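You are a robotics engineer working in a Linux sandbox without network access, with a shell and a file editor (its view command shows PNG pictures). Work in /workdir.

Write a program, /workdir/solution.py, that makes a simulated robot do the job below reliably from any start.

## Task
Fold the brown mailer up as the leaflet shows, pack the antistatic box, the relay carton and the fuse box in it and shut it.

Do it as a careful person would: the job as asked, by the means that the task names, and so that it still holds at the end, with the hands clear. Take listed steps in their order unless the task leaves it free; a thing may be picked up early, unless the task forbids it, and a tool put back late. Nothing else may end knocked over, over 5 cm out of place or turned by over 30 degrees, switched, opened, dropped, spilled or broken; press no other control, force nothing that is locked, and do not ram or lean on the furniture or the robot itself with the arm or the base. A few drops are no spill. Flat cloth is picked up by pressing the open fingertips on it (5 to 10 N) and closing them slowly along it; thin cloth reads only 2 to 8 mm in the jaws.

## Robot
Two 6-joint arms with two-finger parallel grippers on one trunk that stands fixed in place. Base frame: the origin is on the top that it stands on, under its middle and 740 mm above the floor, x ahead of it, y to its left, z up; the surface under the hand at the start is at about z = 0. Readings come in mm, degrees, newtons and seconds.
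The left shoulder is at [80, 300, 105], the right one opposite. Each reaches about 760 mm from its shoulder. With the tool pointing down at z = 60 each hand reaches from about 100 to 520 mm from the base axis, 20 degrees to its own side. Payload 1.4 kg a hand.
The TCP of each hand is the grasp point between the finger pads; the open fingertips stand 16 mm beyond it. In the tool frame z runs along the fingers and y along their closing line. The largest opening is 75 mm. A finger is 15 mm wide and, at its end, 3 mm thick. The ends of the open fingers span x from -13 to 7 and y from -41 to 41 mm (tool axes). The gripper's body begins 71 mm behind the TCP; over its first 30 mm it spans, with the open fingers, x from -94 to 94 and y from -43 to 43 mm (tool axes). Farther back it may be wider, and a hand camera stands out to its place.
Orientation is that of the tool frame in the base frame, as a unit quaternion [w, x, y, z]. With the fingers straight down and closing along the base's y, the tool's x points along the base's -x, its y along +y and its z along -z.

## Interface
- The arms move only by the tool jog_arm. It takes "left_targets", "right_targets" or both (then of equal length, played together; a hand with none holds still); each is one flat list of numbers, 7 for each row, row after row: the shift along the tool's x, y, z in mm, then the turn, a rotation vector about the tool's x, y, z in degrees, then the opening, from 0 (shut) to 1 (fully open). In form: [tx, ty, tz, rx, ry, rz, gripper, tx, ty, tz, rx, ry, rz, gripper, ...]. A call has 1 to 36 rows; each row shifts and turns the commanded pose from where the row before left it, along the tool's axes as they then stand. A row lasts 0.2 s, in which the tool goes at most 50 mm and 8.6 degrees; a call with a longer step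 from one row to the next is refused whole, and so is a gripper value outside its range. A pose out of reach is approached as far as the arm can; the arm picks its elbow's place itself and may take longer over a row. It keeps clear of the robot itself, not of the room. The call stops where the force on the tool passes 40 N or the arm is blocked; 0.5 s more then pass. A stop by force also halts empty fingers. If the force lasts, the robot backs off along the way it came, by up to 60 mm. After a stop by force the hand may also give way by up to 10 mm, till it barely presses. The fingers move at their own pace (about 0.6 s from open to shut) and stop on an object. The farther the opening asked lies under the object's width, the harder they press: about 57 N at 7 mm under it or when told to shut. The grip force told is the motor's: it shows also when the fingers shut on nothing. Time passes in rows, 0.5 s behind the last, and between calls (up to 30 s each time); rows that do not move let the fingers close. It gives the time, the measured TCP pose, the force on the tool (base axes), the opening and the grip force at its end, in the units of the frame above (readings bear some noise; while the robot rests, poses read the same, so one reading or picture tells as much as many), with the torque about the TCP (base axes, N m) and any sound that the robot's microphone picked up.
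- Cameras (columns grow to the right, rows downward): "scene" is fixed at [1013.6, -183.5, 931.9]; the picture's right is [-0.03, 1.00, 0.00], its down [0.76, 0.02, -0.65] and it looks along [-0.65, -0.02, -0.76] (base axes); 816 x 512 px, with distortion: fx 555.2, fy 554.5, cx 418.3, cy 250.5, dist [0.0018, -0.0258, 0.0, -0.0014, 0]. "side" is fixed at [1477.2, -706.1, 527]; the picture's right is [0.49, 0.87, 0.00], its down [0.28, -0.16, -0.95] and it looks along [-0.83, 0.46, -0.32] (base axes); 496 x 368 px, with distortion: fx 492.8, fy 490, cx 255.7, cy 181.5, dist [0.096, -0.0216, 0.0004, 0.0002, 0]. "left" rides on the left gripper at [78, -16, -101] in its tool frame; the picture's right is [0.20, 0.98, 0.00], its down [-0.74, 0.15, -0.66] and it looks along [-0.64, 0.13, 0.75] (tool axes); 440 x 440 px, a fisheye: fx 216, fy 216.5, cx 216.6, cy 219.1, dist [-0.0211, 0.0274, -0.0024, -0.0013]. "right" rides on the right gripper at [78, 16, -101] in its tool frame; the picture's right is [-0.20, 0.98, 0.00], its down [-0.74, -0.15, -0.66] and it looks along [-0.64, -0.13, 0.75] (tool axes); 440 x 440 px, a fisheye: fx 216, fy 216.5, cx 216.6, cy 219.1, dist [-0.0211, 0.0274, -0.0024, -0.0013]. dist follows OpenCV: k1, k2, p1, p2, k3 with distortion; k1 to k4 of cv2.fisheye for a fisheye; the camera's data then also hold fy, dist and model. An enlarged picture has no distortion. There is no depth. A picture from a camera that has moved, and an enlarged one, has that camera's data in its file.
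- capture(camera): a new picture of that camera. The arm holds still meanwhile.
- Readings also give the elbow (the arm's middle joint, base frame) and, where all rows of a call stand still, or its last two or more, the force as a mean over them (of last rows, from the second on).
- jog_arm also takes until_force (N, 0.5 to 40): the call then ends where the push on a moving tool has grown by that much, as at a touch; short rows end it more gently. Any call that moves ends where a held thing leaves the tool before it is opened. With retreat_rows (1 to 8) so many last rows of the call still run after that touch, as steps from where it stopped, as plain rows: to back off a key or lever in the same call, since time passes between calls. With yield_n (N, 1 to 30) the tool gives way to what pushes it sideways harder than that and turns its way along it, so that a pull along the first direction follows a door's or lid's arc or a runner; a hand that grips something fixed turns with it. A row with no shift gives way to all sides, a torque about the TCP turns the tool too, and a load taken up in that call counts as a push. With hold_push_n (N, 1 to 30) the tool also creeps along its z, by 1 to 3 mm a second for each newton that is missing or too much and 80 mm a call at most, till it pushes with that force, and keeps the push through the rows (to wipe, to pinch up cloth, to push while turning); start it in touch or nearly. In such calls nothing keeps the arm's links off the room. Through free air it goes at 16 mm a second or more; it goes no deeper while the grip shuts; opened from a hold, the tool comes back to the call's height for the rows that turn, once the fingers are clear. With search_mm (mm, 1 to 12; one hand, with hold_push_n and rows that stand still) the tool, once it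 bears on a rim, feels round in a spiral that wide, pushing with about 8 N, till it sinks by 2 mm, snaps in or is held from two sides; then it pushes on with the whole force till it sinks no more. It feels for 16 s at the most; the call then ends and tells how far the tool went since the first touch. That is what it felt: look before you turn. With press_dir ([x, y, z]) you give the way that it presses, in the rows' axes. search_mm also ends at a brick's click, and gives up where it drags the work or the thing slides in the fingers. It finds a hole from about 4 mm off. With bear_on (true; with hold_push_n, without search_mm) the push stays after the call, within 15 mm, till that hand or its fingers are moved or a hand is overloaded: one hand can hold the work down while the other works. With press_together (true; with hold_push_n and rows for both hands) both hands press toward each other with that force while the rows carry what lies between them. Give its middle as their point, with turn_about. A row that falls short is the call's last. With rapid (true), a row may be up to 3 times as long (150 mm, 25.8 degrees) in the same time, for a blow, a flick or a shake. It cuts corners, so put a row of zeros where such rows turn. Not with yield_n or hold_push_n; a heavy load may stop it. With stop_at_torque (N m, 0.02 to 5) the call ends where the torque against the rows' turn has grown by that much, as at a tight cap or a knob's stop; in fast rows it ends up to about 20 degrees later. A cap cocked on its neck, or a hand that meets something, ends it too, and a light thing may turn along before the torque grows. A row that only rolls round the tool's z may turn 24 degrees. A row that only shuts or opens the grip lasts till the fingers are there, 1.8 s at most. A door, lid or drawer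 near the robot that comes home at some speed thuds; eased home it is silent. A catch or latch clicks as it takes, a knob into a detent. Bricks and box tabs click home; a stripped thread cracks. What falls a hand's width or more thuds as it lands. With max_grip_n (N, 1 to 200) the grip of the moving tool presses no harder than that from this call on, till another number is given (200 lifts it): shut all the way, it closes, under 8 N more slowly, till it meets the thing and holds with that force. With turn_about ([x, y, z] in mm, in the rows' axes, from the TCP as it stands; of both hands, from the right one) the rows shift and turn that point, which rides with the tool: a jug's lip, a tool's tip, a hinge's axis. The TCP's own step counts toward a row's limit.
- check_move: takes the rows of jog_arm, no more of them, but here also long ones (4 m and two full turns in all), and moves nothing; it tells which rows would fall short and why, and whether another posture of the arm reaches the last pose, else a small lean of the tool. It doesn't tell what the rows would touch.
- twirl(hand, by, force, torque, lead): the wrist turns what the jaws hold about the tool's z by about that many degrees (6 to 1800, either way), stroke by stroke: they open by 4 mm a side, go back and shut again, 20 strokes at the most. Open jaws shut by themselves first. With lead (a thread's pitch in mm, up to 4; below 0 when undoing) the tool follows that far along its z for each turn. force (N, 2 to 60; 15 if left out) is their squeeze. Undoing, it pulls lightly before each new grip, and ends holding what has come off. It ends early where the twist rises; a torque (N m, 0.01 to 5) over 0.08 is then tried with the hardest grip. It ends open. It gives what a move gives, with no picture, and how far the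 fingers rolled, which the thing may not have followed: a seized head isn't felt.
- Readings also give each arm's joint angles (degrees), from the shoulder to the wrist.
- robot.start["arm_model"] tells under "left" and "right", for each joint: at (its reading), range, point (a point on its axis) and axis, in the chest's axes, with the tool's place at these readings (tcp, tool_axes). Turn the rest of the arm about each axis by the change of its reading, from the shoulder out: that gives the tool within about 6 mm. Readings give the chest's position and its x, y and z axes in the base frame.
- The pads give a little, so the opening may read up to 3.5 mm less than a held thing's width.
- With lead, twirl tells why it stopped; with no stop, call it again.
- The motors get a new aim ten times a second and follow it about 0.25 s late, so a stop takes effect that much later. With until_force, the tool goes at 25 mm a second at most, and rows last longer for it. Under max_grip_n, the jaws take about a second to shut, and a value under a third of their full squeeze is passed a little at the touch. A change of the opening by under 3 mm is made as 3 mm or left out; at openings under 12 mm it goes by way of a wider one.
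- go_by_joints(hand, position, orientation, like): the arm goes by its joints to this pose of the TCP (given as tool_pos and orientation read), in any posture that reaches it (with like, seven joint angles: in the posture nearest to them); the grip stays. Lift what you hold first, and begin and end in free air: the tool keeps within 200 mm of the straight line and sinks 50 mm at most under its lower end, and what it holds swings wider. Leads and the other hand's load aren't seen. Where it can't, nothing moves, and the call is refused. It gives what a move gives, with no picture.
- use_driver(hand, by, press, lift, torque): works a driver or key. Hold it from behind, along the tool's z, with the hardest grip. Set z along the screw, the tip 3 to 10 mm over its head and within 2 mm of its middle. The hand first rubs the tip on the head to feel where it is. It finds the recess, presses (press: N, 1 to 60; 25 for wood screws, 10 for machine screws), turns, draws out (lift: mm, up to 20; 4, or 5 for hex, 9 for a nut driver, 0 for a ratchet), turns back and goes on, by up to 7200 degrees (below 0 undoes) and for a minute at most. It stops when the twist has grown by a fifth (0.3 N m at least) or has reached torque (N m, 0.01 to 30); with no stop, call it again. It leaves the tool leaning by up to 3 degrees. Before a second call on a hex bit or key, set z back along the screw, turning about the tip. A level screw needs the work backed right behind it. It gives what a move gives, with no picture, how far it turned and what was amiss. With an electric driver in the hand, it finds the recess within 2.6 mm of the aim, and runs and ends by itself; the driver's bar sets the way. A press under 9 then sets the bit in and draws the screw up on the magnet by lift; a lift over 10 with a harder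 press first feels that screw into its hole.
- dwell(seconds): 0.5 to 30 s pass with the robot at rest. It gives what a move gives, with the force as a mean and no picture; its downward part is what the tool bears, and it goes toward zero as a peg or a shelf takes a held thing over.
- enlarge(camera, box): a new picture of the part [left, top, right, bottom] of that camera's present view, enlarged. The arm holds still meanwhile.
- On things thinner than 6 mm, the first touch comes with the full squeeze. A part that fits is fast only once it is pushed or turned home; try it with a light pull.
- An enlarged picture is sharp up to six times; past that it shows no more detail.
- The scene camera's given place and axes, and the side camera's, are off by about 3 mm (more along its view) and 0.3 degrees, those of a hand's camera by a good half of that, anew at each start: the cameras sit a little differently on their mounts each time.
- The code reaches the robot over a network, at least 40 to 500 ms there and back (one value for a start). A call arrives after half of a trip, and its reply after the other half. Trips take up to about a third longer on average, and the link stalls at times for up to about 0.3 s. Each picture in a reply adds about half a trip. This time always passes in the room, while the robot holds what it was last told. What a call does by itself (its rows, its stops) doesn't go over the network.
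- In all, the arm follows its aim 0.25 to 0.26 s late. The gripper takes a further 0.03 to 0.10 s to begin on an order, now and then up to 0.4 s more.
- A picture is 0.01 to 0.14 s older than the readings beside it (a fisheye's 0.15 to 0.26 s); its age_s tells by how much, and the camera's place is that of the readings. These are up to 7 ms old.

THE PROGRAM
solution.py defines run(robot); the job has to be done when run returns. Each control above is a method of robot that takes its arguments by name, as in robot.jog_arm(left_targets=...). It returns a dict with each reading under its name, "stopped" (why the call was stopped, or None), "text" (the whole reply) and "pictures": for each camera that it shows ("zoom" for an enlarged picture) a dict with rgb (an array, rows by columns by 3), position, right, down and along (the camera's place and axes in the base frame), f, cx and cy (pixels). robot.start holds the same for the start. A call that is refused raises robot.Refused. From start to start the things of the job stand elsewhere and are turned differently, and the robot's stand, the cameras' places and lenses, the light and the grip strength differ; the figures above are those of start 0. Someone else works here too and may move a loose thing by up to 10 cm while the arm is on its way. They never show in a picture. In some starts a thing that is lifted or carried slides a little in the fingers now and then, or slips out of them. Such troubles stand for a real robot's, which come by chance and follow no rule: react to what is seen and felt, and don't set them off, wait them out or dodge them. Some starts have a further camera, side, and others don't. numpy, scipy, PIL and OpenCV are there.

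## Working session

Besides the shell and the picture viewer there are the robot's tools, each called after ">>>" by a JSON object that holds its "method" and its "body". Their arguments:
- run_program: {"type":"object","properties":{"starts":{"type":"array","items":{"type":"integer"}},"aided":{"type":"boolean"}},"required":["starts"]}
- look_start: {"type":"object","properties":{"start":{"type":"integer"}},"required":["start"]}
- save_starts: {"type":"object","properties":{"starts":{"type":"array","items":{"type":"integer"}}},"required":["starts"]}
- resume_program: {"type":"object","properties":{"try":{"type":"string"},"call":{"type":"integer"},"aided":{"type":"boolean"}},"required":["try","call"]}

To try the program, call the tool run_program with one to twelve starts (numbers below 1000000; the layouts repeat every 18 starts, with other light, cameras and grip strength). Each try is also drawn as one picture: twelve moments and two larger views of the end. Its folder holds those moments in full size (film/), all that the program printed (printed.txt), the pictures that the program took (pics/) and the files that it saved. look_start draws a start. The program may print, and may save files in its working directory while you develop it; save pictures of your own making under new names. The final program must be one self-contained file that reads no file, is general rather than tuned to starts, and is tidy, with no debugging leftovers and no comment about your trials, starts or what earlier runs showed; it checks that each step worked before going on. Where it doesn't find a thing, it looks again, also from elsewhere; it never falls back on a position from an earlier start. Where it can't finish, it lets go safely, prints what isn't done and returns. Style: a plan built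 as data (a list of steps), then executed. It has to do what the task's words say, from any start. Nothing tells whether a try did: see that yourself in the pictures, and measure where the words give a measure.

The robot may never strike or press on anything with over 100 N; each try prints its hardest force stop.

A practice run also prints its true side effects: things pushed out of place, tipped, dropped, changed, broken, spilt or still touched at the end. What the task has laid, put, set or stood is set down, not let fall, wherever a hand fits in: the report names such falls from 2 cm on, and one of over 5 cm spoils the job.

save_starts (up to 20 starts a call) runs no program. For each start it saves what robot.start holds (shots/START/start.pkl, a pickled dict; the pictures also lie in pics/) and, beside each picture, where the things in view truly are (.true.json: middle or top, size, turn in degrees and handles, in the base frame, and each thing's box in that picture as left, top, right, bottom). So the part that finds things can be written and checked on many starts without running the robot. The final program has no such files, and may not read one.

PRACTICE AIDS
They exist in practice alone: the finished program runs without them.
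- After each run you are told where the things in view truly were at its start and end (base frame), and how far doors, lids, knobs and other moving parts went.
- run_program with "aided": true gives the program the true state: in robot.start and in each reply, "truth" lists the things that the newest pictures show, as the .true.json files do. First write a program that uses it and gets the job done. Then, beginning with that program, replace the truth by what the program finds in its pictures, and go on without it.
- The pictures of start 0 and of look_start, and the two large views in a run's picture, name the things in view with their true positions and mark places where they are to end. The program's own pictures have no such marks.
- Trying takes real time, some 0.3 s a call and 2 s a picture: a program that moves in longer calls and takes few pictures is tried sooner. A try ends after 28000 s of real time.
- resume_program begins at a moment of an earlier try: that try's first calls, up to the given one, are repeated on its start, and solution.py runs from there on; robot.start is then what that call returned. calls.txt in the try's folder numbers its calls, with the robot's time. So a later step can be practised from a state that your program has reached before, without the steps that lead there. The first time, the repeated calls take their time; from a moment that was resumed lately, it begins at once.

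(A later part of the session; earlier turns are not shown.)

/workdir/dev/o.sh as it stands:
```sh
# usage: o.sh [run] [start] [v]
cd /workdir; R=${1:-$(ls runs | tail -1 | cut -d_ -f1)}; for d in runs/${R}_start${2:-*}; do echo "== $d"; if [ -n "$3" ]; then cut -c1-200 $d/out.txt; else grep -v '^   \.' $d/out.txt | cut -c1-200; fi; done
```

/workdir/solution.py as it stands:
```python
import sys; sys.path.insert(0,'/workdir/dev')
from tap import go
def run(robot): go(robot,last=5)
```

>>> {"method": "run_program", "body": {"starts": [0,2,4,15], "aided": true}}

```text
start 0: the program ran to its end; ended at 412 s after 259 calls; force stops 2, the hardest at 45 N; side effects: none; picture: runs/055_start0/film.png
truly, at the start (base frame, mm): brown mailer middle [294.0, -70.0, 2.0], turned 100.0 degrees; antistatic box middle [561.0, -452.0, 9.0], turned -44.0 degrees; brown mailer inside top [290.0, -71.0, 3.0], turned 100.0 degrees; relay carton middle [516.0, -112.0, 9.0], turned 39.0 degrees; fuse box middle [452.0, -293.0, 9.0], turned -65.0 degrees; brown mailer left inner wall middle [331.0, -283.0, 2.0], turned to 0.0 degrees (shut 90.0, open 0.0); brown mailer left wall top middle [325.0, -247.0, 2.0], turned to 0.0 degrees (shut 90.0, open 0.0); brown mailer left front ear middle [415.0, -186.0, 2.0], turned to -0.0 degrees (shut 90.0, open 0.0); brown mailer left outer wall middle [318.0, -210.0, 2.0], turned to 0.0 degrees (shut 90.0, open 0.0); brown mailer left back ear middle [219.0, -220.0, 2.0], turned to 0.0 degrees (shut 90.0, open 0.0); brown mailer right inner wall middle [257.0, 144.0, 2.0], turned to 0.0 degrees (shut 90.0, open 0.0); brown mailer right front ear middle [368.0, 80.0, 2.0], turned to -0.0 degrees (shut 90.0, open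 0.0); brown mailer right wall top middle [263.0, 107.0, 2.0], turned to 0.0 degrees (shut 90.0, open 0.0); brown mailer front wall middle [393.0, -53.0, 2.0], turned to 0.0 degrees (shut 90.0, open 0.0); brown mailer right outer wall middle [269.0, 71.0, 2.0], turned to 0.0 degrees (shut 90.0, open 0.0); brown mailer left lid wing middle [117.0, -225.0, 2.0], turned to 0.0 degrees (shut 90.0, open 0.0)
truly, at the end (base frame, mm): brown mailer middle [291.0, -32.0, 2.0], turned 89.0 degrees; antistatic box middle [561.0, -452.0, 9.0], turned -44.0 degrees; brown mailer inside top [287.0, -32.0, 3.0], turned 89.0 degrees; relay carton middle [141.0, -623.0, 9.0], turned -30.0 degrees; fuse box middle [132.0, -538.0, 9.0], turned -31.0 degrees; brown mailer right lid wing middle [179.0, 92.0, 127.0], turned to 8.6 degrees (shut 90.0, open 0.0); brown mailer left inner wall middle [286.0, -249.0, 2.0], turned to 0.5 degrees (shut 90.0, open 0.0); brown mailer left lid wing middle [171.0, -152.0, 125.0], turned to 0.2 degrees (shut 90.0, open 0.0); brown mailer left wall top middle [287.0, -212.0, 2.0], turned to 0.6 degrees (shut 90.0, open 0.0); brown mailer right inner wall middle [295.0, 184.0, 2.0], turned to 0.1 degrees (shut 90.0, open 0.0); brown mailer right wall top middle [295.0, 148.0, 2.0], turned to 0.4 degrees (shut 90.0, open 0.0); brown mailer left outer wall middle [288.0, -175.0, 2.0], turned to -0.0 degrees (shut 90.0, open 0.0); brown mailer right outer wall middle [294.0, 110.0, 2.0], turned to 0.0 degrees (shut 90.0, open 0.0); brown mailer left back ear middle [209.0, -166.0, 32.0], turned to 0.3 degrees (shut 90.0, open 0.0); brown mailer right back ear middle [214.0, 104.0, 32.0], turned to -1.0 degrees (shut 90.0, open 0.0); brown mailer left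 front ear middle [387.0, -169.0, 2.0], turned to 0.8 degrees (shut 90.0, open 0.0)
truly, parts that move: brown mailer left inner wall turns from 90 (shut) to 0 (open) degrees: 0 at the start, 0 to 2.9 on the way, 0.5 at the end; brown mailer left wall top turns from 90 (shut) to 0 (open) degrees: 0 at the start, 0 to 12.8 on the way, 0.6 at the end; brown mailer left front ear turns from 90 (shut) to 0 (open) degrees: -0 at the start, -0 to 2.4 on the way, 0.8 at the end; brown mailer left outer wall turns from 90 (shut) to 0 (open) degrees: 0 at the start, -3.5 to 2.5 on the way, -0 at the end; brown mailer left back ear turns from 90 (shut) to 0 (open) degrees: 0 at the start, -12.4 to 2 on the way, 0.3 at the end; brown mailer right inner wall turns from 90 (shut) to 0 (open) degrees: 0 at the start, 0 to 0.1 on the way, 0.1 at the end; brown mailer right front ear turns from 90 (shut) to 0 (open) degrees: -0 at the start, -0 to 0.1 on the way, 0 at the end; brown mailer right wall top turns from 90 (shut) to 0 (open) degrees: 0 at the start, 0 to 0.4 on the way, 0.4 at the end

start 2: the program ran to its end; ended at 392 s after 251 calls; force stops 2, the hardest at 46 N; side effects: none; picture: runs/055_start2/film.png
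truly, at the start (base frame, mm): brown mailer middle [307.0, 226.0, 2.0], turned 90.0 degrees; antistatic box middle [378.0, -204.0, 9.0], turned 66.0 degrees; brown mailer inside top [303.0, 226.0, 3.0], turned 90.0 degrees; relay carton middle [251.0, -230.0, 9.0], turned -166.0 degrees; fuse box middle [319.0, -94.0, 9.0], turned -144.0 degrees; brown mailer right front ear middle [406.0, 361.0, 2.0], turned to -0.0 degrees (shut 90.0, open 0.0); brown mailer front wall middle [408.0, 227.0, 2.0], turned to 0.0 degrees (shut 90.0, open 0.0); brown mailer right outer wall middle [307.0, 369.0, 2.0], turned to 0.0 degrees (shut 90.0, open 0.0); brown mailer right wall top middle [307.0, 406.0, 2.0], turned to 0.0 degrees (shut 90.0, open 0.0); brown mailer right inner wall middle [306.0, 443.0, 2.0], turned to 0.0 degrees (shut 90.0, open 0.0); brown mailer right back ear middle [208.0, 361.0, 2.0], turned to 0.0 degrees (shut 90.0, open 0.0); brown mailer back wall middle [207.0, 226.0, 2.0], turned to -0.0 degrees (shut 90.0, open 0.0); brown mailer left front ear middle [407.0, 92.0, 2.0], turned to -0.0 degrees (shut 90.0, open 0.0); brown mailer left outer wall middle [308.0, 84.0, 2.0], turned to 0.0 degrees (shut 90.0, open 0.0); brown mailer left wall top middle [308.0, 46.0, 2.0], turned to 0.0 degrees (shut 90.0, open 0.0); brown mailer left back ear middle [209.0, 91.0, 2.0], turned to 0.0 degrees (shut 90.0, open 0.0)
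truly, at the end (base frame, mm): brown mailer middle [428.0, 84.0, 2.0], turned 106.0 degrees; antistatic box middle [241.0, -351.0, 9.0], turned 31.0 degrees; brown mailer inside top [424.0, 83.0, 3.0], turned 106.0 degrees; relay carton middle [350.0, -364.0, 9.0], turned 166.0 degrees; fuse box middle [255.0, -266.0, 9.0], turned -120.0 degrees; brown mailer left lid wing middle [373.0, -59.0, 133.0], turned to 6.0 degrees (shut 90.0, open 0.0); brown mailer right lid wing middle [304.0, 176.0, 133.0], turned to 0.1 degrees (shut 90.0, open 0.0); brown mailer right inner wall middle [369.0, 293.0, 2.0], turned to 1.1 degrees (shut 90.0, open 0.0); brown mailer left inner wall middle [487.0, -124.0, 2.0], turned to -0.0 degrees (shut 90.0, open 0.0); brown mailer right wall top middle [379.0, 257.0, 2.0], turned to 0.3 degrees (shut 90.0, open 0.0); brown mailer left wall top middle [477.0, -89.0, 2.0], turned to 0.5 degrees (shut 90.0, open 0.0); brown mailer left back ear middle [394.0, -66.0, 33.0], turned to -1.2 degrees (shut 90.0, open 0.0); brown mailer right back ear middle [320.0, 194.0, 33.0], turned to -1.2 degrees (shut 90.0, open 0.0); brown mailer left outer wall middle [467.0, -53.0, 2.0], turned to 0.0 degrees (shut 90.0, open 0.0); brown mailer right outer wall middle [390.0, 221.0, 2.0], turned to 0.0 degrees (shut 90.0, open 0.0); brown mailer left front ear middle [561.0, -19.0, 2.0], turned to 0.0 degrees (shut 90.0, open 0.0)
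truly, parts that move: brown mailer right front ear turns from 90 (shut) to 0 (open) degrees: -0 at the start, -0 to 0.1 on the way, 0 at the end; brown mailer front wall turns from 90 (shut) to 0 (open) degrees: 0 at the start, 0 to 0.1 on the way, 0 at the end; brown mailer right outer wall turns from 90 (shut) to 0 (open) degrees: 0 at the start, -0.4 to 4.4 on the way, 0 at the end; brown mailer right wall top turns from 90 (shut) to 0 (open) degrees: 0 at the start, 0 to 11.9 on the way, 0.3 at the end; brown mailer right inner wall turns from 90 (shut) to 0 (open) degrees: 0 at the start, 0 to 1.5 on the way, 1.1 at the end; brown mailer right back ear turns from 90 (shut) to 0 (open) degrees: 0 at the start, -11.1 to 3.6 on the way, -1.2 at the end; brown mailer back wall turns from 90 (shut) to 0 (open) degrees: -0 at the start, -0.1 to 74.7 on the way, 74.1 at the end; brown mailer left front ear turns from 90 (shut) to 0 (open) degrees: -0 at the start, -0 to -0 on the way, 0 at the end

start 4: the program ran to its end; ended at 347 s after 220 calls; force stops 2, the hardest at 40 N; side effects: none; picture: runs/055_start4/film.png
truly, at the start (base frame, mm): brown mailer middle [147.0, 81.0, 2.0], turned 132.0 degrees; antistatic box middle [575.0, -264.0, 9.0], turned 94.0 degrees; brown mailer inside top [144.0, 79.0, 3.0], turned 132.0 degrees; relay carton middle [347.0, -322.0, 9.0], turned 53.0 degrees; fuse box middle [495.0, -134.0, 9.0], turned -19.0 degrees; brown mailer front wall middle [222.0, 148.0, 2.0], turned to 0.0 degrees (shut 90.0, open 0.0); brown mailer left inner wall middle [291.0, -81.0, 2.0], turned to 0.0 degrees (shut 90.0, open 0.0); brown mailer left front ear middle [311.0, 46.0, 2.0], turned to -0.0 degrees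 (shut 90.0, open 0.0); brown mailer right front ear middle [131.0, 248.0, 2.0], turned to -0.0 degrees (shut 90.0, open 0.0); brown mailer left wall top middle [266.0, -53.0, 2.0], turned to 0.0 degrees (shut 90.0, open 0.0); brown mailer left outer wall middle [241.0, -25.0, 2.0], turned to 0.0 degrees (shut 90.0, open 0.0); brown mailer left back ear middle [162.0, -85.0, 2.0], turned to 0.0 degrees (shut 90.0, open 0.0); brown mailer left lid wing middle [78.0, -143.0, 2.0], turned to 0.0 degrees (shut 90.0, open 0.0); brown mailer right outer wall middle [52.0, 188.0, 2.0], turned to 0.0 degrees (shut 90.0, open 0.0); brown mailer right wall top middle [27.0, 216.0, 2.0], turned to 0.0 degrees (shut 90.0, open 0.0); brown mailer right inner wall middle [3.0, 244.0, 2.0], turned to 0.0 degrees (shut 90.0, open 0.0)
truly, at the end (base frame, mm): brown mailer middle [381.0, -76.0, 2.0], turned 102.0 degrees; antistatic box middle [227.0, -582.0, 9.0], turned 150.0 degrees; brown mailer inside top [377.0, -77.0, 3.0], turned 102.0 degrees; relay carton middle [139.0, -619.0, 9.0], turned -30.0 degrees; fuse box middle [139.0, -537.0, 9.0], turned -30.0 degrees; brown mailer right inner wall middle [335.0, 136.0, 2.0], turned to 0.0 degrees (shut 90.0, open 0.0); brown mailer right wall top middle [343.0, 100.0, 2.0], turned to 0.2 degrees (shut 90.0, open 0.0); brown mailer left inner wall middle [427.0, -288.0, 2.0], turned to 0.1 degrees (shut 90.0, open 0.0); brown mailer left wall top middle [419.0, -252.0, 2.0], turned to 0.2 degrees (shut 90.0, open 0.0); brown mailer right outer wall middle [351.0, 64.0, 2.0], turned to 0.1 degrees (shut 90.0, open 0.0); brown mailer left outer wall middle [411.0, -215.0, 2.0], turned to -0.0 degrees (shut 90.0, open 0.0);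 brown mailer right front ear middle [450.0, 77.0, 2.0], turned to 0.1 degrees (shut 90.0, open 0.0); brown mailer left front ear middle [507.0, -187.0, 2.0], turned to 0.4 degrees (shut 90.0, open 0.0); brown mailer left back ear middle [313.0, -229.0, 2.0], turned to 0.3 degrees (shut 90.0, open 0.0); brown mailer right back ear middle [256.0, 35.0, 2.0], turned to 0.3 degrees (shut 90.0, open 0.0); brown mailer front wall middle [479.0, -55.0, 2.0], turned to 0.0 degrees (shut 90.0, open 0.0)
truly, parts that move: brown mailer front wall turns from 90 (shut) to 0 (open) degrees: 0 at the start, 0 to 0.2 on the way, 0 at the end; brown mailer left inner wall turns from 90 (shut) to 0 (open) degrees: 0 at the start, 0 to 0.2 on the way, 0.1 at the end; brown mailer left front ear turns from 90 (shut) to 0 (open) degrees: -0 at the start, -0 to 0.4 on the way, 0.4 at the end; brown mailer right front ear turns from 90 (shut) to 0 (open) degrees: -0 at the start, -0 to 0.1 on the way, 0.1 at the end; brown mailer left wall top turns from 90 (shut) to 0 (open) degrees: 0 at the start, -0.1 to 0.2 on the way, 0.2 at the end; brown mailer left outer wall turns from 90 (shut) to 0 (open) degrees: 0 at the start, 0 to 0.2 on the way, -0 at the end; brown mailer left back ear turns from 90 (shut) to 0 (open) degrees: 0 at the start, 0 to 0.3 on the way, 0.3 at the end; brown mailer left lid wing turns from 90 (shut) to 0 (open) degrees: 0 at the start, 0 to 0.2 on the way, 0.2 at the end

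start 15: the program ran to its end; ended at 436 s after 288 calls; force stops 2, the hardest at 54 N; side effects: none; picture: runs/055_start15/film.png
truly, at the start (base frame, mm): brown mailer middle [282.0, 257.0, 2.0], turned 82.0 degrees; antistatic box middle [331.0, -174.0, 9.0], turned 116.0 degrees; brown mailer inside top [278.0, 257.0, 3.0], turned 82.0 degrees; relay carton middle [134.0, -42.0, 9.0], turned -96.0 degrees; fuse box middle [219.0, -155.0, 9.0], turned 1.0 degrees; brown mailer front wall middle [381.0, 243.0, 2.0], turned to 0.0 degrees (shut 90.0, open 0.0); brown mailer right front ear middle [399.0, 376.0, 2.0], turned to -0.0 degrees (shut 90.0, open 0.0); brown mailer right outer wall middle [301.0, 398.0, 2.0], turned to 0.0 degrees (shut 90.0, open 0.0); brown mailer right wall top middle [307.0, 435.0, 2.0], turned to 0.0 degrees (shut 90.0, open 0.0); brown mailer left front ear middle [361.0, 109.0, 2.0], turned to -0.0 degrees (shut 90.0, open 0.0); brown mailer right inner wall middle [312.0, 471.0, 2.0], turned to 0.0 degrees (shut 90.0, open 0.0); brown mailer back wall middle [182.0, 271.0, 2.0], turned to -0.0 degrees (shut 90.0, open 0.0); brown mailer right back ear middle [202.0, 404.0, 2.0], turned to 0.0 degrees (shut 90.0, open 0.0); brown mailer left outer wall middle [262.0, 116.0, 2.0], turned to 0.0 degrees (shut 90.0, open 0.0); brown mailer left wall top middle [256.0, 79.0, 2.0], turned to 0.0 degrees (shut 90.0, open 0.0); brown mailer left back ear middle [164.0, 137.0, 2.0], turned to 0.0 degrees (shut 90.0, open 0.0)
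truly, at the end (base frame, mm): brown mailer middle [436.0, 90.0, 2.0], turned 103.0 degrees; antistatic box middle [272.0, -303.0, 9.0], turned -136.0 degrees; brown mailer inside top [432.0, 89.0, 3.0], turned 103.0 degrees; relay carton middle [349.0, -330.0, 9.0], turned -150.0 degrees; fuse box middle [427.0, -339.0, 9.0], turned -71.0 degrees; brown mailer left lid wing middle [371.0, -52.0, 132.0], turned to 5.9 degrees (shut 90.0, open 0.0); brown mailer right lid wing middle [311.0, 186.0, 132.0], turned to 0.2 degrees (shut 90.0, open 0.0); brown mailer left inner wall middle [487.0, -121.0, 2.0], turned to 0.0 degrees (shut 90.0, open 0.0); brown mailer right inner wall middle [386.0, 301.0, 2.0], turned to 0.4 degrees (shut 90.0, open 0.0); brown mailer left wall top middle [478.0, -85.0, 2.0], turned to 0.2 degrees (shut 90.0, open 0.0); brown mailer right wall top middle [394.0, 265.0, 2.0], turned to 0.0 degrees (shut 90.0, open 0.0); brown mailer left back ear middle [395.0, -59.0, 33.0], turned to -1.0 degrees (shut 90.0, open 0.0); brown mailer left outer wall middle [469.0, -49.0, 2.0], turned to 0.0 degrees (shut 90.0, open 0.0); brown mailer right back ear middle [332.0, 204.0, 33.0], turned to -0.9 degrees (shut 90.0, open 0.0); brown mailer right outer wall middle [403.0, 228.0, 2.0], turned to 0.0 degrees (shut 90.0, open 0.0); brown mailer right front ear middle [501.0, 244.0, 2.0], turned to 0.1 degrees (shut 90.0, open 0.0)
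truly, parts that move: brown mailer front wall turns from 90 (shut) to 0 (open) degrees: 0 at the start, 0 to 0 on the way, 0 at the end; brown mailer right front ear turns from 90 (shut) to 0 (open) degrees: -0 at the start, -0 to 0.1 on the way, 0.1 at the end; brown mailer right outer wall turns from 90 (shut) to 0 (open) degrees: 0 at the start, -3 to 4.3 on the way, 0 at the end; brown mailer right wall top turns from 90 (shut) to 0 (open) degrees: 0 at the start, 0 to 9.8 on the way, 0 at the end; brown mailer left front ear turns from 90 (shut) to 0 (open) degrees: -0 at the start, -0 to -0 on the way, 0 at the end; brown mailer right inner wall turns from 90 (shut) to 0 (open) degrees: 0 at the start, 0 to 0.5 on the way, 0.4 at the end; brown mailer back wall turns from 90 (shut) to 0 (open) degrees: -0 at the start, -0.2 to 73.1 on the way, 72.9 at the end; brown mailer right back ear turns from 90 (shut) to 0 (open) degrees: 0 at the start, -9.6 to 4 on the way, -0.9 at the end
```

```bash
cd /workdir; sh dev/o.sh 055 0 v; sh dev/o.sh 055 2; sh dev/o.sh 055 4; sh dev/o.sh 055 15
```

```text
== runs/055_start0
 calib 11 sightings le ri sc le ri sc le ri sc sc si  rms 0.37 L [ 0.1  0.2  0.1 -1.6 -1.4 -3.1] R [ 0.2 -0.1  0.3 -1.2  2.1  1.6] M-true (-4.1,-1.6,-0.1)
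  spot antis left 11 561,-452,9,-44,0 (2.0,-0.3,-0.4)
  spot relay left 11 516,-112,9,39,0 (-0.3,1.6,-0.1)
  spot fuse  left 11 452,-293,9,-65,0 (2.1,0.5,5.1)
#0 set the things aside c15 t=12
  spot relay right 1 516,-112,9,39,0 (3.4,-0.7,3.9)
  NOTE c21 stopped in row 4 (right hand): the held thing left the tool; the commanded pose is now the measured one
set the things aside: the relay carton is not in the fingers
  spot relay right 1 513,-110,9,41,0 (5.0,-1.5,0.4)
  spot fuse  right 1 452,-293,9,-65,0 (-1.9,-1.8,1.6)
#1 slide the blank in front of the robot c63 t=98
 look5 t=115 M=(372,-66,95) moved(1.3,15.7,-3.1)
 look6 t=132 M=(385,-65,97) moved(0.5,2.7,-1.1)
#2 measure it there c87 t=132
 calib 28 sightings le ri sc le ri sc le ri sc sc si le ri sc le ri sc le ri sc le ri sc le ri sc sc si  rms 0.45 L [-0.6  0.3  0.2 -0.8 -1.8 -4.3] R [ 0.8 -0.3  0.6 -1.7  1.9  2.1] M-true (-1.0,-3.2,
#3 pry up a lid wing c109 t=150
 look8 t=193 M=(386,-67,97) moved(-5.0,0.6,0.0) W+=5
  NOTE c138 stopped in row 2 (right hand): the held thing left the tool; the commanded pose is now the measured one
 look9 t=228 M=(387,-75,97) moved(-8.1,-0.0,0.0) W+=22
#4 raise the back wall c147 t=228
   . pinch c157 l(110,197,27) e(-3,-1,4) o2.0 g57 W+=54 (0.0,0.0,0.0)
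   . roll 15 c158 l(112,184,57) e(-1,-4,-0) o2.0 g57 B=6 W+=53 L=7 (0.6,-3.1,-1.0)
   . roll 30 c159 l(117,168,81) e(1,-3,-3) o2.0 g57 B=16 W+=43 L=13 (0.4,-5.1,-1.0)
   . roll 45 c160 l(121,148,102) e(1,-1,-4) o2.0 g58 B=30 W+=33 L=14 (1.3,-6.2,-2.0)
   . roll 60 c161 l(123,124,116) e(2,2,-5) o2.0 g57 B=46 L=15 (1.3,-6.2,-2.0)
   . roll 75 c162 l(124,98,126) e(1,4,-4) o2.0 g57 B=62 W+=15 L=14 (0.4,-5.1,-1.0)
   . roll 90 c163 l(126,69,131) e(2,5,-3) o2.0 g57 B=62 W+=6 L=13 (0.4,-5.1,-1.0)
   . roll 105 c164 l(125,38,130) e(1,6,1) o2.0 g57 B=62 W+=1 L=11 (0.4,-5.1,-1.0)
   . roll 120 c165 l(125,7,121) e(1,4,4) o2.0 g57 B=62 W+=-4 L=9 (0.4,-5.1,-1.0)
   . roll 135 c166 l(124,-21,103) e(1,3,5) o2.0 g57 B=62 W+=-9 L=9 (0.4,-5.1,-1.0)
   . roll 150 c167 l(124,-41,82) e(1,3,9) o2.0 g57 B=62 W+=-13 L=9 (0.4,-5.1,-1.0)
   . roll 160 c168 l(122,-50,72) e(0,4,17) o2.0 g57 BE-=-6 BE+=-6 B=62 W+=-17 L=9 (0.3,-6.1,-2.0)
   . roll 170 c169 l(121,-56,60) e(-0,5,24) o2.0 g57 BE-=-10 BE+=-10 B=62 W+=-20 L=9 (0.1,-7.1,-2.0)
   . back 120 10 c172 l(126,-4,113) e(2,2,2) o2.0 g58 B=62 W+=-4 L=9 (3.7,-2.5,0.0)
   . back 100 0 c173 l(126,48,132) e(2,4,0) o2.0 g57 B=62 W+=1 L=9 (3.7,-2.5,0.0)
   . back 90 -20 c174 l(126,94,128) e(3,12,-4) o2.0 g57 B=70 W+=17 L=5 (3.7,-2.5,0.0)
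   . back 90 -40 c175 l(125,115,123) e(4,16,-3) o2.0 g57 B=64 W+=26 L=-8 (3.6,-3.5,-1.0)
   . back 90 -60 c176 l(122,136,112) e(4,22,-4) o2.0 g57 B=52 W+=40 L=-15 (3.4,-5.5,-1.0)
   . back 85 -30 c177 l(126,111,125) e(4,10,-2) o2.0 g57 B=63 L=-4 (3.2,-6.4,-1.0)
 look10 t=293 M=(393,-71,96) moved(3.2,-6.4,-1.0) B=64 L=-2 BE+=-1 W+=10 BE-=-1
  NOTE c193 stopped in row 3 (left hand): the force on the tool passed its limit at 40 N (the readings are from after the stop); the commanded pose is now the measured one
raise the back wall: the arm stopped: stopped in row 3 (left hand): the force on the tool passed its limit at 40 N (the readings are from after the stop); the commanded pose is now the measured one
 look11 t=325 M=(406,-75,87) moved(-5.3,-12.5,-9.0) B=55 L=-3 BE+=-1 W+=10 BE-=0
  NOTE c213 stopped in row 3 (left hand): the force on the tool passed its limit at 45 N (the readings are from after the stop); the commanded pose is now the measured one
raise the back wall: the arm stopped: stopped in row 3 (left hand): the force on the tool passed its limit at 45 N (the readings are from after the stop); the commanded pose is now the measured one
 look12 t=356 M=(415,-72,79) moved(3.5,-8.8,-8.0) B=78 L=-0 BE+=-1 W+=10 BE-=0
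#5 draw the mailer near c226 t=356
 look13 t=378 M=(325,-39,80) moved(-7.5,-35.3,-10.1)
 look14 t=395 M=(299,-33,87) moved(-1.4,-9.3,-3.1)
 look15 t=412 M=(294,-32,89) moved(-0.4,-4.3,-1.1)
END c259 t=412
== runs/055_start2
 calib 11 sightings le ri sc le ri sc le ri sc sc si  rms 0.68 L [-0.5 -0.5  0.3 -0.5 -0.7  2.5] R [-0.7  0.3 -0.1  2.6  1.4 -1.2] M-true (-3.5,1.4,-0.1)
  spot antis left 11 378,-204,9,66,0 (1.1,4.1,-0.2)
  spot relay left 11 251,-230,9,-166,0 (-1.7,3.0,0.4)
  spot fuse  left 11 319,-94,9,-144,0 (1.3,2.8,0.7)
#0 set the things aside c15 t=13
  spot antis right 1 378,-204,9,66,0 (-4.3,3.7,-0.1)
  spot relay right 1 251,-230,9,-166,0 (-6.5,-0.5,-0.7)
  spot fuse  right 1 319,-94,9,-144,0 (-1.9,0.7,-0.5)
#1 slide the blank in front of the robot c60 t=95
 look5 t=113 M=(381,82,84) moved(16.3,9.0,1.9)
 look6 t=130 M=(386,69,82) moved(4.1,2.2,-0.1)
#2 measure it there c81 t=130
 calib 28 sightings le ri sc le ri sc le ri sc sc si le ri sc le ri sc le ri sc le ri sc le ri sc sc si  rms 0.62 L [ 0.3 -0.4  0.6 -1.1 -0.5  3. ] R [-0.7  0.4  0.   2.5  1.1 -1. ] M-true (-6.0,2.6,-
#3 pry up a lid wing c103 t=150
 look8 t=193 M=(385,71,81) moved(4.0,0.6,-1.0) W-=10
 look9 t=226 M=(386,78,81) moved(7.1,0.1,-0.0) W-=32
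#4 raise the back wall c138 t=226
 look10 t=292 M=(390,70,82) moved(-7.3,-5.2,1.0) B=65 L=-2 BE+=-1 BE-=-1 W-=6
  NOTE c180 stopped in row 3 (right hand): the force on the tool passed its limit at 40 N (the readings are from after the stop); the commanded pose is now the measured one
raise the back wall: the arm stopped: stopped in row 3 (right hand): the force on the tool passed its limit at 40 N (the readings are from after the stop); the commanded pose is now the measured one
 look11 t=324 M=(409,75,93) moved(7.6,-18.1,11.0) B=55 L=-2 BE+=-1 BE-=-1 W-=6
  NOTE c201 stopped in row 3 (right hand): the force on the tool passed its limit at 46 N (the readings are from after the stop); the commanded pose is now the measured one
raise the back wall: the arm stopped: stopped in row 3 (right hand): the force on the tool passed its limit at 46 N (the readings are from after the stop); the commanded pose is now the measured one
 look12 t=358 M=(425,78,106) moved(2.2,-16.1,13.0) B=74 L=-0 BE+=-1 BE-=-1 W-=6
#5 draw the mailer near c214 t=358
draw the mailer near: the hands can't slide the mailer from where it lies
 look13 t=370 M=(425,78,106) moved(0.0,0.0,-0.0)
draw the mailer near: the hands can't slide the mailer from where it lies
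 look14 t=381 M=(425,78,106) moved(0.0,0.0,-0.0)
draw the mailer near: the hands can't slide the mailer from where it lies
  NOTE c246 right hand out of reach, approached as far as the arm can: row 1 (row 1: joint 4 at its end (1 is at the shoulder); short by 9.0 mm and 0.0 degrees)
 look15 t=390 M=(425,78,106) moved(0.0,0.0,-0.0)
FAILED draw the mailer near
== runs/055_start4
 calib 11 sightings le ri sc le ri sc le ri sc sc si  rms 0.33 L [ 0.7 -0.1  0.2 -1.1  2.3 -0.3] R [ 0.3  0.1 -0.2 -1.3  0.8  0.8] M-true (-2.0,-3.6,-0.6)
  spot antis left 11 575,-264,9,94,0 (3.9,0.4,-0.4)
  spot relay left 11 347,-322,9,53,0 (2.5,-0.7,1.7)
  spot fuse  left 11 495,-134,9,-19,0 (-2.1,2.5,0.5)
#0 set the things aside c15 t=12
  spot relay right 1 347,-322,9,53,0 (5.9,-5.0,0.3)
  spot fuse  False 496,-133,-19
  spot fuse  right 3 495,-134,9,-19,0 (2.2,-2.7,0.8)
  spot antis right 1 575,-264,9,94,0 (2.3,-10.2,-0.2)
  spot antis right 1 467,-215,9,93,0 (2.8,-6.5,0.1)
  spot antis right 1 467,-215,9,93,0 (1.6,-5.1,0.3)
#1 slide the blank in front of the robot c83 t=131
  NOTE c86 stopped in row 6 (left hand): the force on the tool passed its limit at 40 N (the readings are from after the stop); the commanded pose is now the measured one
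slide the blank in front of the robot: the arm stopped: stopped in row 6 (left hand): the force on the tool passed its limit at 40 N (the readings are from after the stop); the commanded pose is now t
 look7 t=152 M=(166,71,129) moved(-18.2,-3.8,-2.0)
  NOTE c102 stopped in row 15 (left hand): the force on the tool passed its limit at 40 N (the readings are from after the stop); the commanded pose is now the measured one
slide the blank in front of the robot: the arm stopped: stopped in row 15 (left hand): the force on the tool passed its limit at 40 N (the readings are from after the stop); the commanded pose is now 
 look8 t=174 M=(232,27,122) moved(-76.0,-23.7,-7.0)
 look9 t=195 M=(357,-43,104) moved(26.0,27.9,6.4)
 look10 t=211 M=(383,-64,99) moved(1.4,5.3,1.4)
#2 measure it there c138 t=211
 calib 28 sightings le ri sc le ri sc le ri sc sc si le ri sc le ri sc le ri sc le ri sc le ri sc sc si  rms 0.44 L [ 1.1  0.   0.1 -0.9  2.5 -0. ] R [ 0.3 -0.2  0.4 -1.1  0.5  0.4] M-true (-0.7,-0.9,
#3 pry up a lid wing c160 t=231
 look12 t=277 M=(380,-66,100) moved(-2.8,1.5,0.0) W+=0
 look13 t=312 M=(379,-68,101) moved(-1.8,1.3,1.0) W+=0
 look14 t=346 M=(382,-76,102) moved(-8.4,-1.4,1.0) W+=4
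FAILED pry up a lid wing
== runs/055_start15
 calib 11 sightings le ri sc le ri sc le ri sc sc si  rms 0.39 L [-0.   0.2  0.1  3.2 -1.6  2.4] R [-0.8  0.7  0.5  3.5 -0.4 -2. ] M-true (-5.9,10.7,0.1)
  spot antis left 11 331,-174,9,116,0 (3.1,-0.9,0.1)
  spot relay left 11 134,-42,9,-96,0 (3.0,-0.6,0.9)
  spot fuse  False False
  spot fuse  right 3 219,-155,9,1,0 (-0.1,-0.2,-21.4)
#0 set the things aside c19 t=28
  spot antis right 1 331,-174,9,116,0 (1.5,2.9,2.4)
  spot relay right 1 134,-42,9,-96,0 (7.1,-1.3,-1.0)
  spot fuse  False 208,-159,160
  spot fuse  right 3 219,-155,9,1,0 (0.3,0.1,-22.3)
#1 slide the blank in front of the robot c74 t=111
 look5 t=134 M=(373,95,81) moved(27.5,19.2,-0.9)
 look6 t=148 M=(386,71,82) moved(5.6,2.9,0.1)
#2 measure it there c96 t=148
 calib 28 sightings le ri sc le ri sc le ri sc sc si le ri sc le ri sc le ri sc le ri sc le ri sc sc si  rms 0.65 L [-0.5  0.   0.8  3.  -1.5  1.8] R [-0.5  1.   0.1  3.6 -1.  -1.9] M-true (-4.5,14.6,
#3 pry up a lid wing c118 t=168
 look8 t=213 M=(382,77,81) moved(4.0,0.6,-1.0) W-=1
 look9 t=248 M=(381,78,81) moved(0.8,1.1,0.0) W-=7
 look10 t=279 M=(383,87,80) moved(9.2,-0.6,-1.0) W-=30
#4 raise the back wall c176 t=279
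 look11 t=343 M=(385,80,81) moved(-6.5,-3.2,1.0) B=64 L=-2 BE+=-1 BE-=-1 W-=6
  NOTE c221 stopped in row 4 (right hand): the force on the tool passed its limit at 54 N (the readings are from after the stop); the commanded pose is now the measured one
raise the back wall: the arm stopped: stopped in row 4 (right hand): the force on the tool passed its limit at 54 N (the readings are from after the stop); the commanded pose is now the measured one
 look12 t=376 M=(401,85,91) moved(7.4,-15.0,10.0) B=55 L=-2 BE+=-1 BE-=-1 W-=6
  NOTE c242 stopped in row 4 (right hand): the force on the tool passed its limit at 52 N (the readings are from after the stop); the commanded pose is now the measured one
raise the back wall: the arm stopped: stopped in row 4 (right hand): the force on the tool passed its limit at 52 N (the readings are from after the stop); the commanded pose is now the measured one
 look13 t=409 M=(421,88,103) moved(2.7,-20.0,12.0) B=73 L=-1 BE+=-1 BE-=-1 W-=6
#5 draw the mailer near c255 t=409
draw the mailer near: the hands can't slide the mailer from where it lies
 look14 t=420 M=(421,88,103) moved(0.0,0.0,-0.0)
draw the mailer near: the hands can't slide the mailer from where it lies
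  NOTE c274 right hand out of reach, approached as far as the arm can: row 3 (row 3: joint 4 at its end (1 is at the shoulder); short by 12.0 mm and 0.0 degrees)
 look15 t=429 M=(421,88,103) moved(0.0,0.0,-0.0)
draw the mailer near: the hands can't slide the mailer from where it lies
  NOTE c281 left hand out of reach, approached as far as the arm can: row 2 (row 2: joint 4 at its end (1 is at the shoulder); short by 10.0 mm and 1.0 degrees)
  NOTE c283 right hand out of reach, approached as far as the arm can: row 1 (row 1: joint 4 at its end (1 is at the shoulder); short by 9.0 mm and 0.0 degrees)
 look16 t=435 M=(421,88,103) moved(0.0,0.0,-0.0)
FAILED draw the mailer near
```

```bash
cd /workdir; for r in 016 017 018; do echo "== $r"; sed -n '4,40p' runs/${r}_start0/solution.py | cut -c1-230; cut -c1-200 runs/${r}_start0/out.txt | tail -22; done; sed -n 1,22p runs/015_start0/out.txt | cut -c1-160
```

```text
== 016
    out=open('out.txt','w'); sys.stdout=out
    g=True_(robot,OFF0); g.M=place(386,-69,99); g.grip={'left':0,'right':0}
    allang(g)
    for i in range(4):
        g.go(left=pose([0,0,-12])@g.aim['left'],v=40); g.tell(f'down {i}','left'); allang(g)
    g.save(); out.close()
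  ALL LBE=-7 LFE=1 LIW=0 LLW=0 LOW=0 LWT=2 RBE=-7 RFE=0 RLW=-20 ROW=0 RWT=0 =[386.0, -69.0, 2.0] 99.0 tilt 0
down 0 t=79.9 | l tip=[117.8 -52.1  57.6] lag=[-0.2  2.7 -7.9] F=[1.9 2.3 8.7] o=2.0 | RLW=-19 LWT=2 LBE=-11 LFE=1 RBE=-11 box=[386.0, -69.0, 2.0] 99.0 tilt 0
  ALL LBE=-12 LFE=1 LIW=0 LLW=0 LOW=0 LWT=2 RBE=-12 RFE=0 RLW=-19 ROW=0 RWT=0 =[386.0, -69.0, 2.0] 99.0 tilt 0
down 1 t=81.2 | l tip=[117.7 -53.2  54.8] lag=[ -0.2   4.  -16.9] F=[ 1.6 -1.9 11.2] o=2.0 | RLW=-18 LWT=2 LBE=-15 LFE=1 RBE=-15 box=[386.0, -69.0, 2.0] 99.0 tilt 0
  ALL LBE=-16 LFE=1 LIW=0 LLW=0 LOW=0 LWT=2 RBE=-16 RFE=0 RLW=-18 ROW=0 RWT=0 =[386.0, -69.0, 2.0] 99.0 tilt 0
down 2 t=82.5 | l tip=[117.6 -54.4  51.7] lag=[ -0.2   5.4 -25.5] F=[ 3.2 -1.6 13.2] o=2.0 | RLW=-16 LWT=2 LBE=-20 LFE=1 RBE=-20 box=[386.0, -69.0, 2.0] 99.0 tilt 0
  ALL LBE=-20 LFE=1 LIW=0 LLW=0 LOW=0 LWT=2 RBE=-20 RFE=0 RLW=-16 ROW=0 RWT=0 =[386.0, -69.0, 2.0] 99.0 tilt 0
down 3 t=83.7 | l tip=[117.5 -55.6  48.8] lag=[ -0.2   6.7 -34.3] F=[ 4.1 -0.  15.9] o=2.0 | RLW=-15 LWT=2 LBE=-24 LFE=1 RBE=-24 box=[386.0, -69.0, 2.0] 99.0 tilt 0
  ALL LBE=-25 LFE=1 LIW=0 LLW=0 LOW=0 LWT=2 RBE=-25 RFE=0 RLW=-15 ROW=0 RWT=0 =[386.0, -69.0, 2.0] 99.0 tilt 0
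== 017
    out=open('out.txt','w'); sys.stdout=out
    g=True_(robot,OFF0)
    def G(w,th,lid=0,d=140): return g.M@frame('wing+',{'back':th,'wing+':w,'lid':lid})@pose((d,200,1.5),axes((-1,0,0),(0,-1,0)))
    for i in range(3):
        g.go(left=pose([0,0,-12])@g.aim['left'],v=40); g.tell(f'down {i}','left')
    allang(g)
    g.go(left=pose([0,0,70])@g.aim['left'],v=60); g.tell('up','left'); g.sync('left')
    for th,lid,w in((120,10,-5),(100,0,0),(90,-20,15),(90,-40,25),(90,-60,40),(85,-30,20)):
        g.tgo(left=G(w,th,lid),v=80,w=30); g.tell(f'roll {th} {lid} {w}','left'); allang(g)
    g.tgo(left=(None,0.5),still=3); g.tgo(left=g.true('left')@pose((0,0,-70))); allang(g)
    letgo(g,'right'); allang(g)
    g.save(); out.close()
  !!unreachable left [140.   43.4 132.9] 0.0 [  47.    45.9   84.4  139.7   43.  -170. ]
  NOTE left hand out of reach, approached as far as the arm can: row 1 (row 1: joint 4 at its end (1 is at the shoulder); short by 6.0 mm and 3.0 degrees)
roll 100 0 0 t=92.8 | l tip=[287.8  17.1  68.4] lag=[-152.8   16.7   63.1] F=[4.1 6.2 2.2] o=2.0 | LWT=1 RLW=22 LOW=1 LBE=-24 LFE=1 RBE=-24 box=[327.0, -107.0, 4.0] 120.0 tilt 1
  ALL LBE=-24 LFE=1 LIW=0 LLW=0 LOW=1 LWT=1 RBE=-24 RFE=0 RLW=22 ROW=0 RWT=0 =[327.0, -107.0, 4.0] 120.0 tilt 1
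  !!unreachable left [138.5  78.5 134.8] 0.0 [  45.9   40.    89.3  134.8   58.3 -196.2]
  NOTE left hand out of reach, approached as far as the arm can: row 1 (row 1: joint 4 at its end (1 is at the shoulder); short by 5.0 mm and 5.0 degrees)
roll 90 -20 15 t=93.8 | l tip=[285.9  16.4  68.9] lag=[-151.3   52.3   62.7] F=[2.7 6.1 2.9] o=2.0 | LWT=1 RLW=23 LOW=1 LBE=-24 LFE=1 RBE=-24 box=[327.0, -107.0, 4.0] 120.0 tilt 1
  ALL LBE=-24 LFE=1 LIW=0 LLW=0 LOW=1 LWT=1 RBE=-24 RFE=0 RLW=23 ROW=0 RWT=0 =[327.0, -107.0, 4.0] 120.0 tilt 1
  !!unreachable left [136.   94.7 131.3] 0.0 [  45.5   32.2   93.9  126.5   65.2 -209.7]
  NOTE left hand out of reach, approached as far as the arm can: row 1 (row 1: joint 4 at its end (1 is at the shoulder); short by 3.0 mm and 5.0 degrees)
roll 90 -40 25 t=94.9 | l tip=[284.3  14.8  71. ] lag=[-151.7   69.6   55.9] F=[2.7 7.  3.3] o=2.0 | LWT=1 RLW=23 LOW=1 LBE=-24 LFE=1 RBE=-24 box=[327.0, -107.0, 4.0] 120.0 tilt 1
  ALL LBE=-24 LFE=1 LIW=0 LLW=0 LOW=1 LWT=1 RBE=-24 RFE=0 RLW=23 ROW=0 RWT=0 =[327.0, -107.0, 4.0] 120.0 tilt 1
  !!unreachable left [129.9 109.4 126.1] 0.0 [  46.2   18.3  101.9  113.7   70.7 -219.4]
  NOTE left hand out of reach, approached as far as the arm can: row 1 (row 1: joint 4 at its end (1 is at the shoulder); short by 2.0 mm and 4.0 degrees)
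roll 90 -60 40 t=96.0 | l tip=[282.   12.9  73.2] lag=[-154.6   85.3   47.6] F=[3.  7.5 2.6] o=2.0 | LWT=1 RLW=24 LOW=1 LBE=-24 LFE=1 RBE=-24 box=[327.0, -107.0, 4.0] 120.0 tilt 1
  ALL LBE=-24 LFE=1 LIW=0 LLW=0 LOW=1 LWT=1 RBE=-24 RFE=0 RLW=24 ROW=0 RWT=0 =[327.0, -108.0, 4.0] 120.0 tilt 1
  !!unreachable left [137.4  98.  131.2] 0.0 [  43.7   34.    95.1  128.3   63.4 -207.6]
roll 85 -30 20 t=98.2 | l tip=[273.3  19.   64. ] lag=[-140.5   71.2   60.6] F=[ 7.  -3.7  0. ] o=2.0 | LWT=2 RLW=-2 LOW=-2 LBE=-24 RFE=1 ROW=1 LFE=1 RBE=-24 box=[313.0, -110.0, 3.0] 124.0 tilt 1
  ALL LBE=-24 LFE=1 LIW=0 LLW=0 LOW=-2 LWT=2 RBE=-24 RFE=1 RLW=-2 ROW=1 RWT=0 =[313.0, -110.0, 3.0] 124.0 tilt 1
  NOTE left hand out of reach, approached as far as the arm can: row 14 (row 14: joint 4 at its end (1 is at the shoulder); short by 5.0 mm and 4.0 degrees)
  ALL LBE=-24 LFE=1 LIW=0 LLW=0 LOW=0 LWT=2 RFE=1 RIW=0 RLW=4 ROW=0 RWT=0 =[313.0, -110.0, 2.0] 124.0 tilt 0
  ALL LBE=-24 LFE=1 LIW=0 LLW=0 LOW=0 LWT=1 RFE=1 RIW=0 RLW=4 ROW=0 RWT=0 =[315.0, -112.0, 2.0] 124.0 tilt 0
== 018
    out=open('out.txt','w'); sys.stdout=out
    g=True_(robot,OFF0); g.M=place(386,-69,99)
    def G(w,th,lid=0,d=140): return g.M@frame('wing+',{'back':th,'wing+':w,'lid':lid})@pose((d,200,1.5),axes((-1,0,0),(0,-1,0)))
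    for i in range(3):
        g.go(left=g.aim['left'],still=4); g.tell(f'wait {i}','left')
    g.go(left=pose([0,0,110])@g.aim['left'],v=80); g.tell('up','left'); g.sync('left')
    for th,lid,w in((120,10,-5),(100,0,0),(90,-20,15),(90,-40,25),(90,-60,40),(85,-30,20)):
        g.tgo(left=G(w,th,lid),v=80,w=30); g.tell(f'roll {th} {lid} {w}','left'); allang(g)
    g.tgo(left=(None,0.5),still=3); g.tgo(left=g.true('left')@pose((0,0,-60))); allang(g)
    letgo(g,'right'); allang(g)
    g.save(); out.close()
restored (87.0, (426.9, 71.0, 46.2)) now 87.0 [426.7  71.3  46.3]
wait 0 t=88.6 | l tip=[118.3 -60.1  34.5] lag=[ -0.6   5.1 -21.2] F=[ 0.7 -4.8 20.5] o=2.4 | RLW=-12 LWT=2 LBE=-56 LFE=1 RBE=-56 box=[386.0, -69.0, 2.0] 99.0 tilt 0
wait 1 t=90.2 | l tip=[118.2 -61.   30.2] lag=[ -0.5   5.9 -17. ] F=[ 0.1 -5.1 18.2] o=2.4 | RLW=-12 LWT=2 LBE=-74 LFE=1 RBE=-74 box=[386.0, -69.0, 2.0] 99.0 tilt 0
wait 2 t=91.8 | l tip=[118.2 -61.   29.9] lag=[ -0.5   5.9 -16.7] F=[ 0.4 -4.5 17.8] o=2.4 | RLW=-12 LWT=2 LBE=-76 LFE=1 RBE=-76 box=[385.0, -69.0, 2.0] 99.0 tilt 0
up t=93.8 | l tip=[116.3 -50.   56.3] lag=[ 2.1 -6.4 64.4] F=[ 0.9 -0.  -1.6] o=2.0 | RLW=-23 LWT=2 LOW=1 LBE=-53 LFE=1 RBE=-53 box=[382.0, -70.0, 4.0] 100.0 tilt 1
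roll 120 10 -5 t=96.0 | l tip=[121.1 -12.9 115.6] lag=[ 2.7  5.7 -4.8] F=[-3.  -1.3 -0.2] o=2.0 | RLW=-6 LWT=2 LOW=1 LBE=-39 LFE=1 RBE=-39 L=13 box=[390.0, -66.0, 3.0] 98.0 tilt 1
  ALL L=13 LBE=-39 LFE=1 LIW=0 LLW=0 LOW=1 LWT=2 RBE=-39 RLW=-6 ROW=0 RWT=0 =[390.0, -66.0, 3.0] 98.0 tilt 1
roll 100 0 0 t=98.1 | l tip=[121.3  42.5 138.6] lag=[ 2.6  1.  -7.2] F=[-2.1  1.1 -1.8] o=2.0 | RLW=-1 LWT=2 LOW=1 LFE=1 RBE=-39 LBE=-39 L=7 box=[391.0, -65.0, 4.0] 97.0 tilt 2
  ALL L=7 LBE=-39 LFE=1 LIW=0 LLW=0 LOW=1 LWT=2 RBE=-39 RLW=-1 ROW=0 RWT=0 =[391.0, -65.0, 4.0] 97.0 tilt 2
roll 90 -20 15 t=100.1 | l tip=[122.7  85.6 137.6] lag=[ 0.4 -3.4 -5.5] F=[-1.5 -3.  -1.3] o=2.0 | RLW=14 LWT=3 LOW=-2 LFE=1 RBE=-39 LBE=-40 L=-10 TF=-15 box=[391.0, -65.0, 7.0] 97.0 tilt 1
  ALL L=-10 LBE=-40 LFE=1 LIW=0 LOW=-2 LWT=3 RBE=-39 RLW=14 ROW=0 RWT=0 TF=-15 =[391.0, -65.0, 7.0] 97.0 tilt 1
roll 90 -40 25 t=101.9 | l tip=[123.  109.9 132.3] lag=[ -1.4 -10.4  -6. ] F=[ 0.5  2.7 -1.6] o=2.0 | RLW=23 LWT=7 LOW=-6 LFE=1 RBE=-39 LBE=-40 L=-19 TF=-15 BW=71 box=[391.0, -65.0, 12.0] 97.0 tilt 1
  ALL BW=71 L=-19 LBE=-40 LFE=1 LIW=0 LOW=-6 LWT=7 RBE=-39 RLW=23 ROW=0 TF=-15 =[391.0, -65.0, 12.0] 97.0 tilt 1
roll 90 -60 40 t=103.8 | l tip=[119.6 130.1 122.4] lag=[ -1.8 -16.1  -5.4] F=[ 2.4  2.4 -1.1] o=2.0 | RLW=38 LWT=8 LOW=-7 LFE=1 RBE=-39 LBE=-40 L=-37 TF=-15 BW=69 box=[389.0, -67.0, 12.0] 98.0 tilt 1
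  ALL BW=69 L=-37 LBE=-40 LFE=1 LIW=0 LOW=-7 LWT=8 RBE=-39 RLW=38 ROW=0 TF=-15 =[389.0, -67.0, 12.0] 98.0 tilt 1
roll 85 -30 20 t=106.0 | l tip=[120.9 107.8 131.5] lag=[ 1.5 -5.9 -4.5] F=[-4.   0.  -1.7] o=2.0 | RLW=20 LWT=4 LOW=-3 LFE=1 RBE=-39 LBE=-38 L=-23 TF=-15 BW=77 box=[387.0, -67.0, 7.0] 98.0 tilt 1
  ALL BW=77 L=-23 LBE=-38 LFE=1 LIW=0 LOW=-3 LWT=4 RBE=-39 RLW=20 ROW=0 TF=-15 =[387.0, -67.0, 7.0] 98.0 tilt 1
  ALL LBE=-38 LFE=1 LIW=0 LLW=0 LOW=0 LWT=2 RBE=-39 RIW=0 RLW=6 ROW=0 RWT=0 =[387.0, -67.0, 2.0] 98.0 tilt 0
  ALL LBE=-38 LFE=1 LIW=0 LLW=0 LOW=0 LWT=1 RBE=-39 RIW=0 RLW=6 ROW=0 RWT=0 =[388.0, -70.0, 2.0] 98.0 tilt 0
off {'left': array([-0.5,  0.6, -0. ]), 'right': array([-1.7, -0.9, -0. ])}
err {'left': array([18.1, -0.4,  0. ]), 'right': array([24.8,  1.1,  0. ])}  box=[356.0, -66.0, 2.0] 99.0 tilt 0
err {'left': array([-2.1, -1. ,  0. ]), 'right': array([-2.5, -1.3,  0. ])}  box=[378.0, -65.0, 2.0] 100.0 tilt 0
slid  box=[378.0, -65.0, 2.0] 100.0 tilt 0
  down: A d=6.8 z=-0.4 B d=-69.4 z=3.8 op=74.8 grip=0.1 Fn=-0.5 Fz=16.3  box=[378.0, -65.0, 2.0] 100.0 tilt 0
  NOTE right hand out of reach, approached as far as the arm can: row 1 (row 1: the arm would meet the robot's body; short by 3.0 mm and 0.0 degrees)
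  shut: A d=-1.7 z=-0.3 B d=-58.5 z=2.5 op=55.4 grip=9.9 Fn=-0.6 Fz=12.0  box=[377.0, -64.0, 2.0] 100.0 tilt 0
  tilt 10: A d=-2.8 z=11.7 B d=-58.8 z=2.1 op=55.4 grip=10.5 Fn=3.5 Fz=12.0 RLW=12 box=[377.0, -64.0, 2.0] 100.0 tilt 0
  tilt 20: A d=-6.5 z=20.4 B d=-60.2 z=1.4 op=55.4 grip=10.0 Fn=4.7 Fz=11.2 RLW=22 box=[377.0, -64.0, 2.0] 100.0 tilt 0
  tilt 30: A d=-12.2 z=28.1 B d=-62.0 z=0.5 op=55.4 grip=9.4 Fn=4.8 Fz=8.2 RLW=32 box=[377.0, -64.0, 2.0] 100.0 tilt 0
  tilt 40: A d=-21.7 z=34.6 B d=-66.0 z=-0.6 op=55.1 grip=7.1 Fn=6.0 Fz=8.5 RLW=42 box=[378.0, -65.0, 2.0] 101.0 tilt 0
  tilt 50: A d=-30.2 z=40.3 B d=-67.8 z=-1.4 op=54.7 grip=6.4 Fn=4.9 Fz=11.0 RLW=51 box=[378.0, -66.0, 2.0] 101.0 tilt 0
  tilt 60: A d=-39.8 z=42.2 B d=-70.6 z=-4.9 op=54.7 grip=5.2 Fn=3.0 Fz=11.5 RLW=61 box=[378.0, -68.0, 2.0] 101.0 tilt 0
  open: A d=-31.8 z=58.1 B d=-70.8 z=-5.8 op=73.4 grip=0.2 Fn=2.0 Fz=12.8 RLW=27 box=[378.0, -68.0, 2.0] 101.0 tilt 0
  off: A d=-1.6 z=90.6 B d=-77.6 z=90.8 op=74.5 grip=0.0 Fn=-4.3 Fz=-2.2 RLW=27 box=[378.0, -71.0, 2.0] 102.0 tilt 0
hold t=49.5 | r tip=[-173.   -11.1   -2.2] lag=[-28.1  -4.2 -57.6] F=[ 0.8  0.7 19.7] o=0.0 | LWT=1 box=[378.0, -71.0, 2.0] 102.0 tilt 0
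in t=58.9 | l tip=[130.6 198.1  20.4] lag=[0.  0.4 0.4] F=[ 0.4 -0.8  0.4] o=38.1 | LWT=1 RLW=27 box=[378.0, -71.0, 2.0] 102.0 tilt 0
lift t=61.0 | l tip=[111.9 198.2  24. ] lag=[-5.6  0.2  3.9] F=[1.2 0.8 1.6] o=38.1 | LWT=1 RLW=37 box=[378.0, -71.0, 2.0] 102.0 tilt 0
pinch t=62.8 | l tip=[111.1 198.8  23.8] lag=[ 1.4 -0.3 -0.2] F=[-1.1  0.5  0.5] o=2.0 | RLW=55 LWT=1 box=[378.0, -71.0, 2.0] 102.0 tilt 0
roll 15 55 t=64.3 | l tip=[112.9 187.1  50.9] lag=[-0.2  0.9  5.9] F=[-2.8  3.8 -1. ] o=2.0 | r tip=[-172.8  -11.2   -2.2] lag=[-28.3  -4.2 -57.6] F=[-0.3  1.6 
roll 30 45 t=65.5 | l tip=[117.1 170.6  79.2] lag=[-0.8  0.7  4.6] F=[-1.7 -1.5  0.3] o=2.0 | r tip=[-172.7  -11.2   -2.2] lag=[-28.4  -4.2 -57.6] F=[-0.2  0.9 
roll 45 35 t=67.0 | l tip=[119.3 151.1 100.7] lag=[-0.1 -2.1  4.8] F=[-1.5  3.2 -3. ] o=2.0 | r tip=[-172.5  -11.2   -2.2] lag=[-28.6  -4.1 -57.6] F=[ 1.2  0.7 
```

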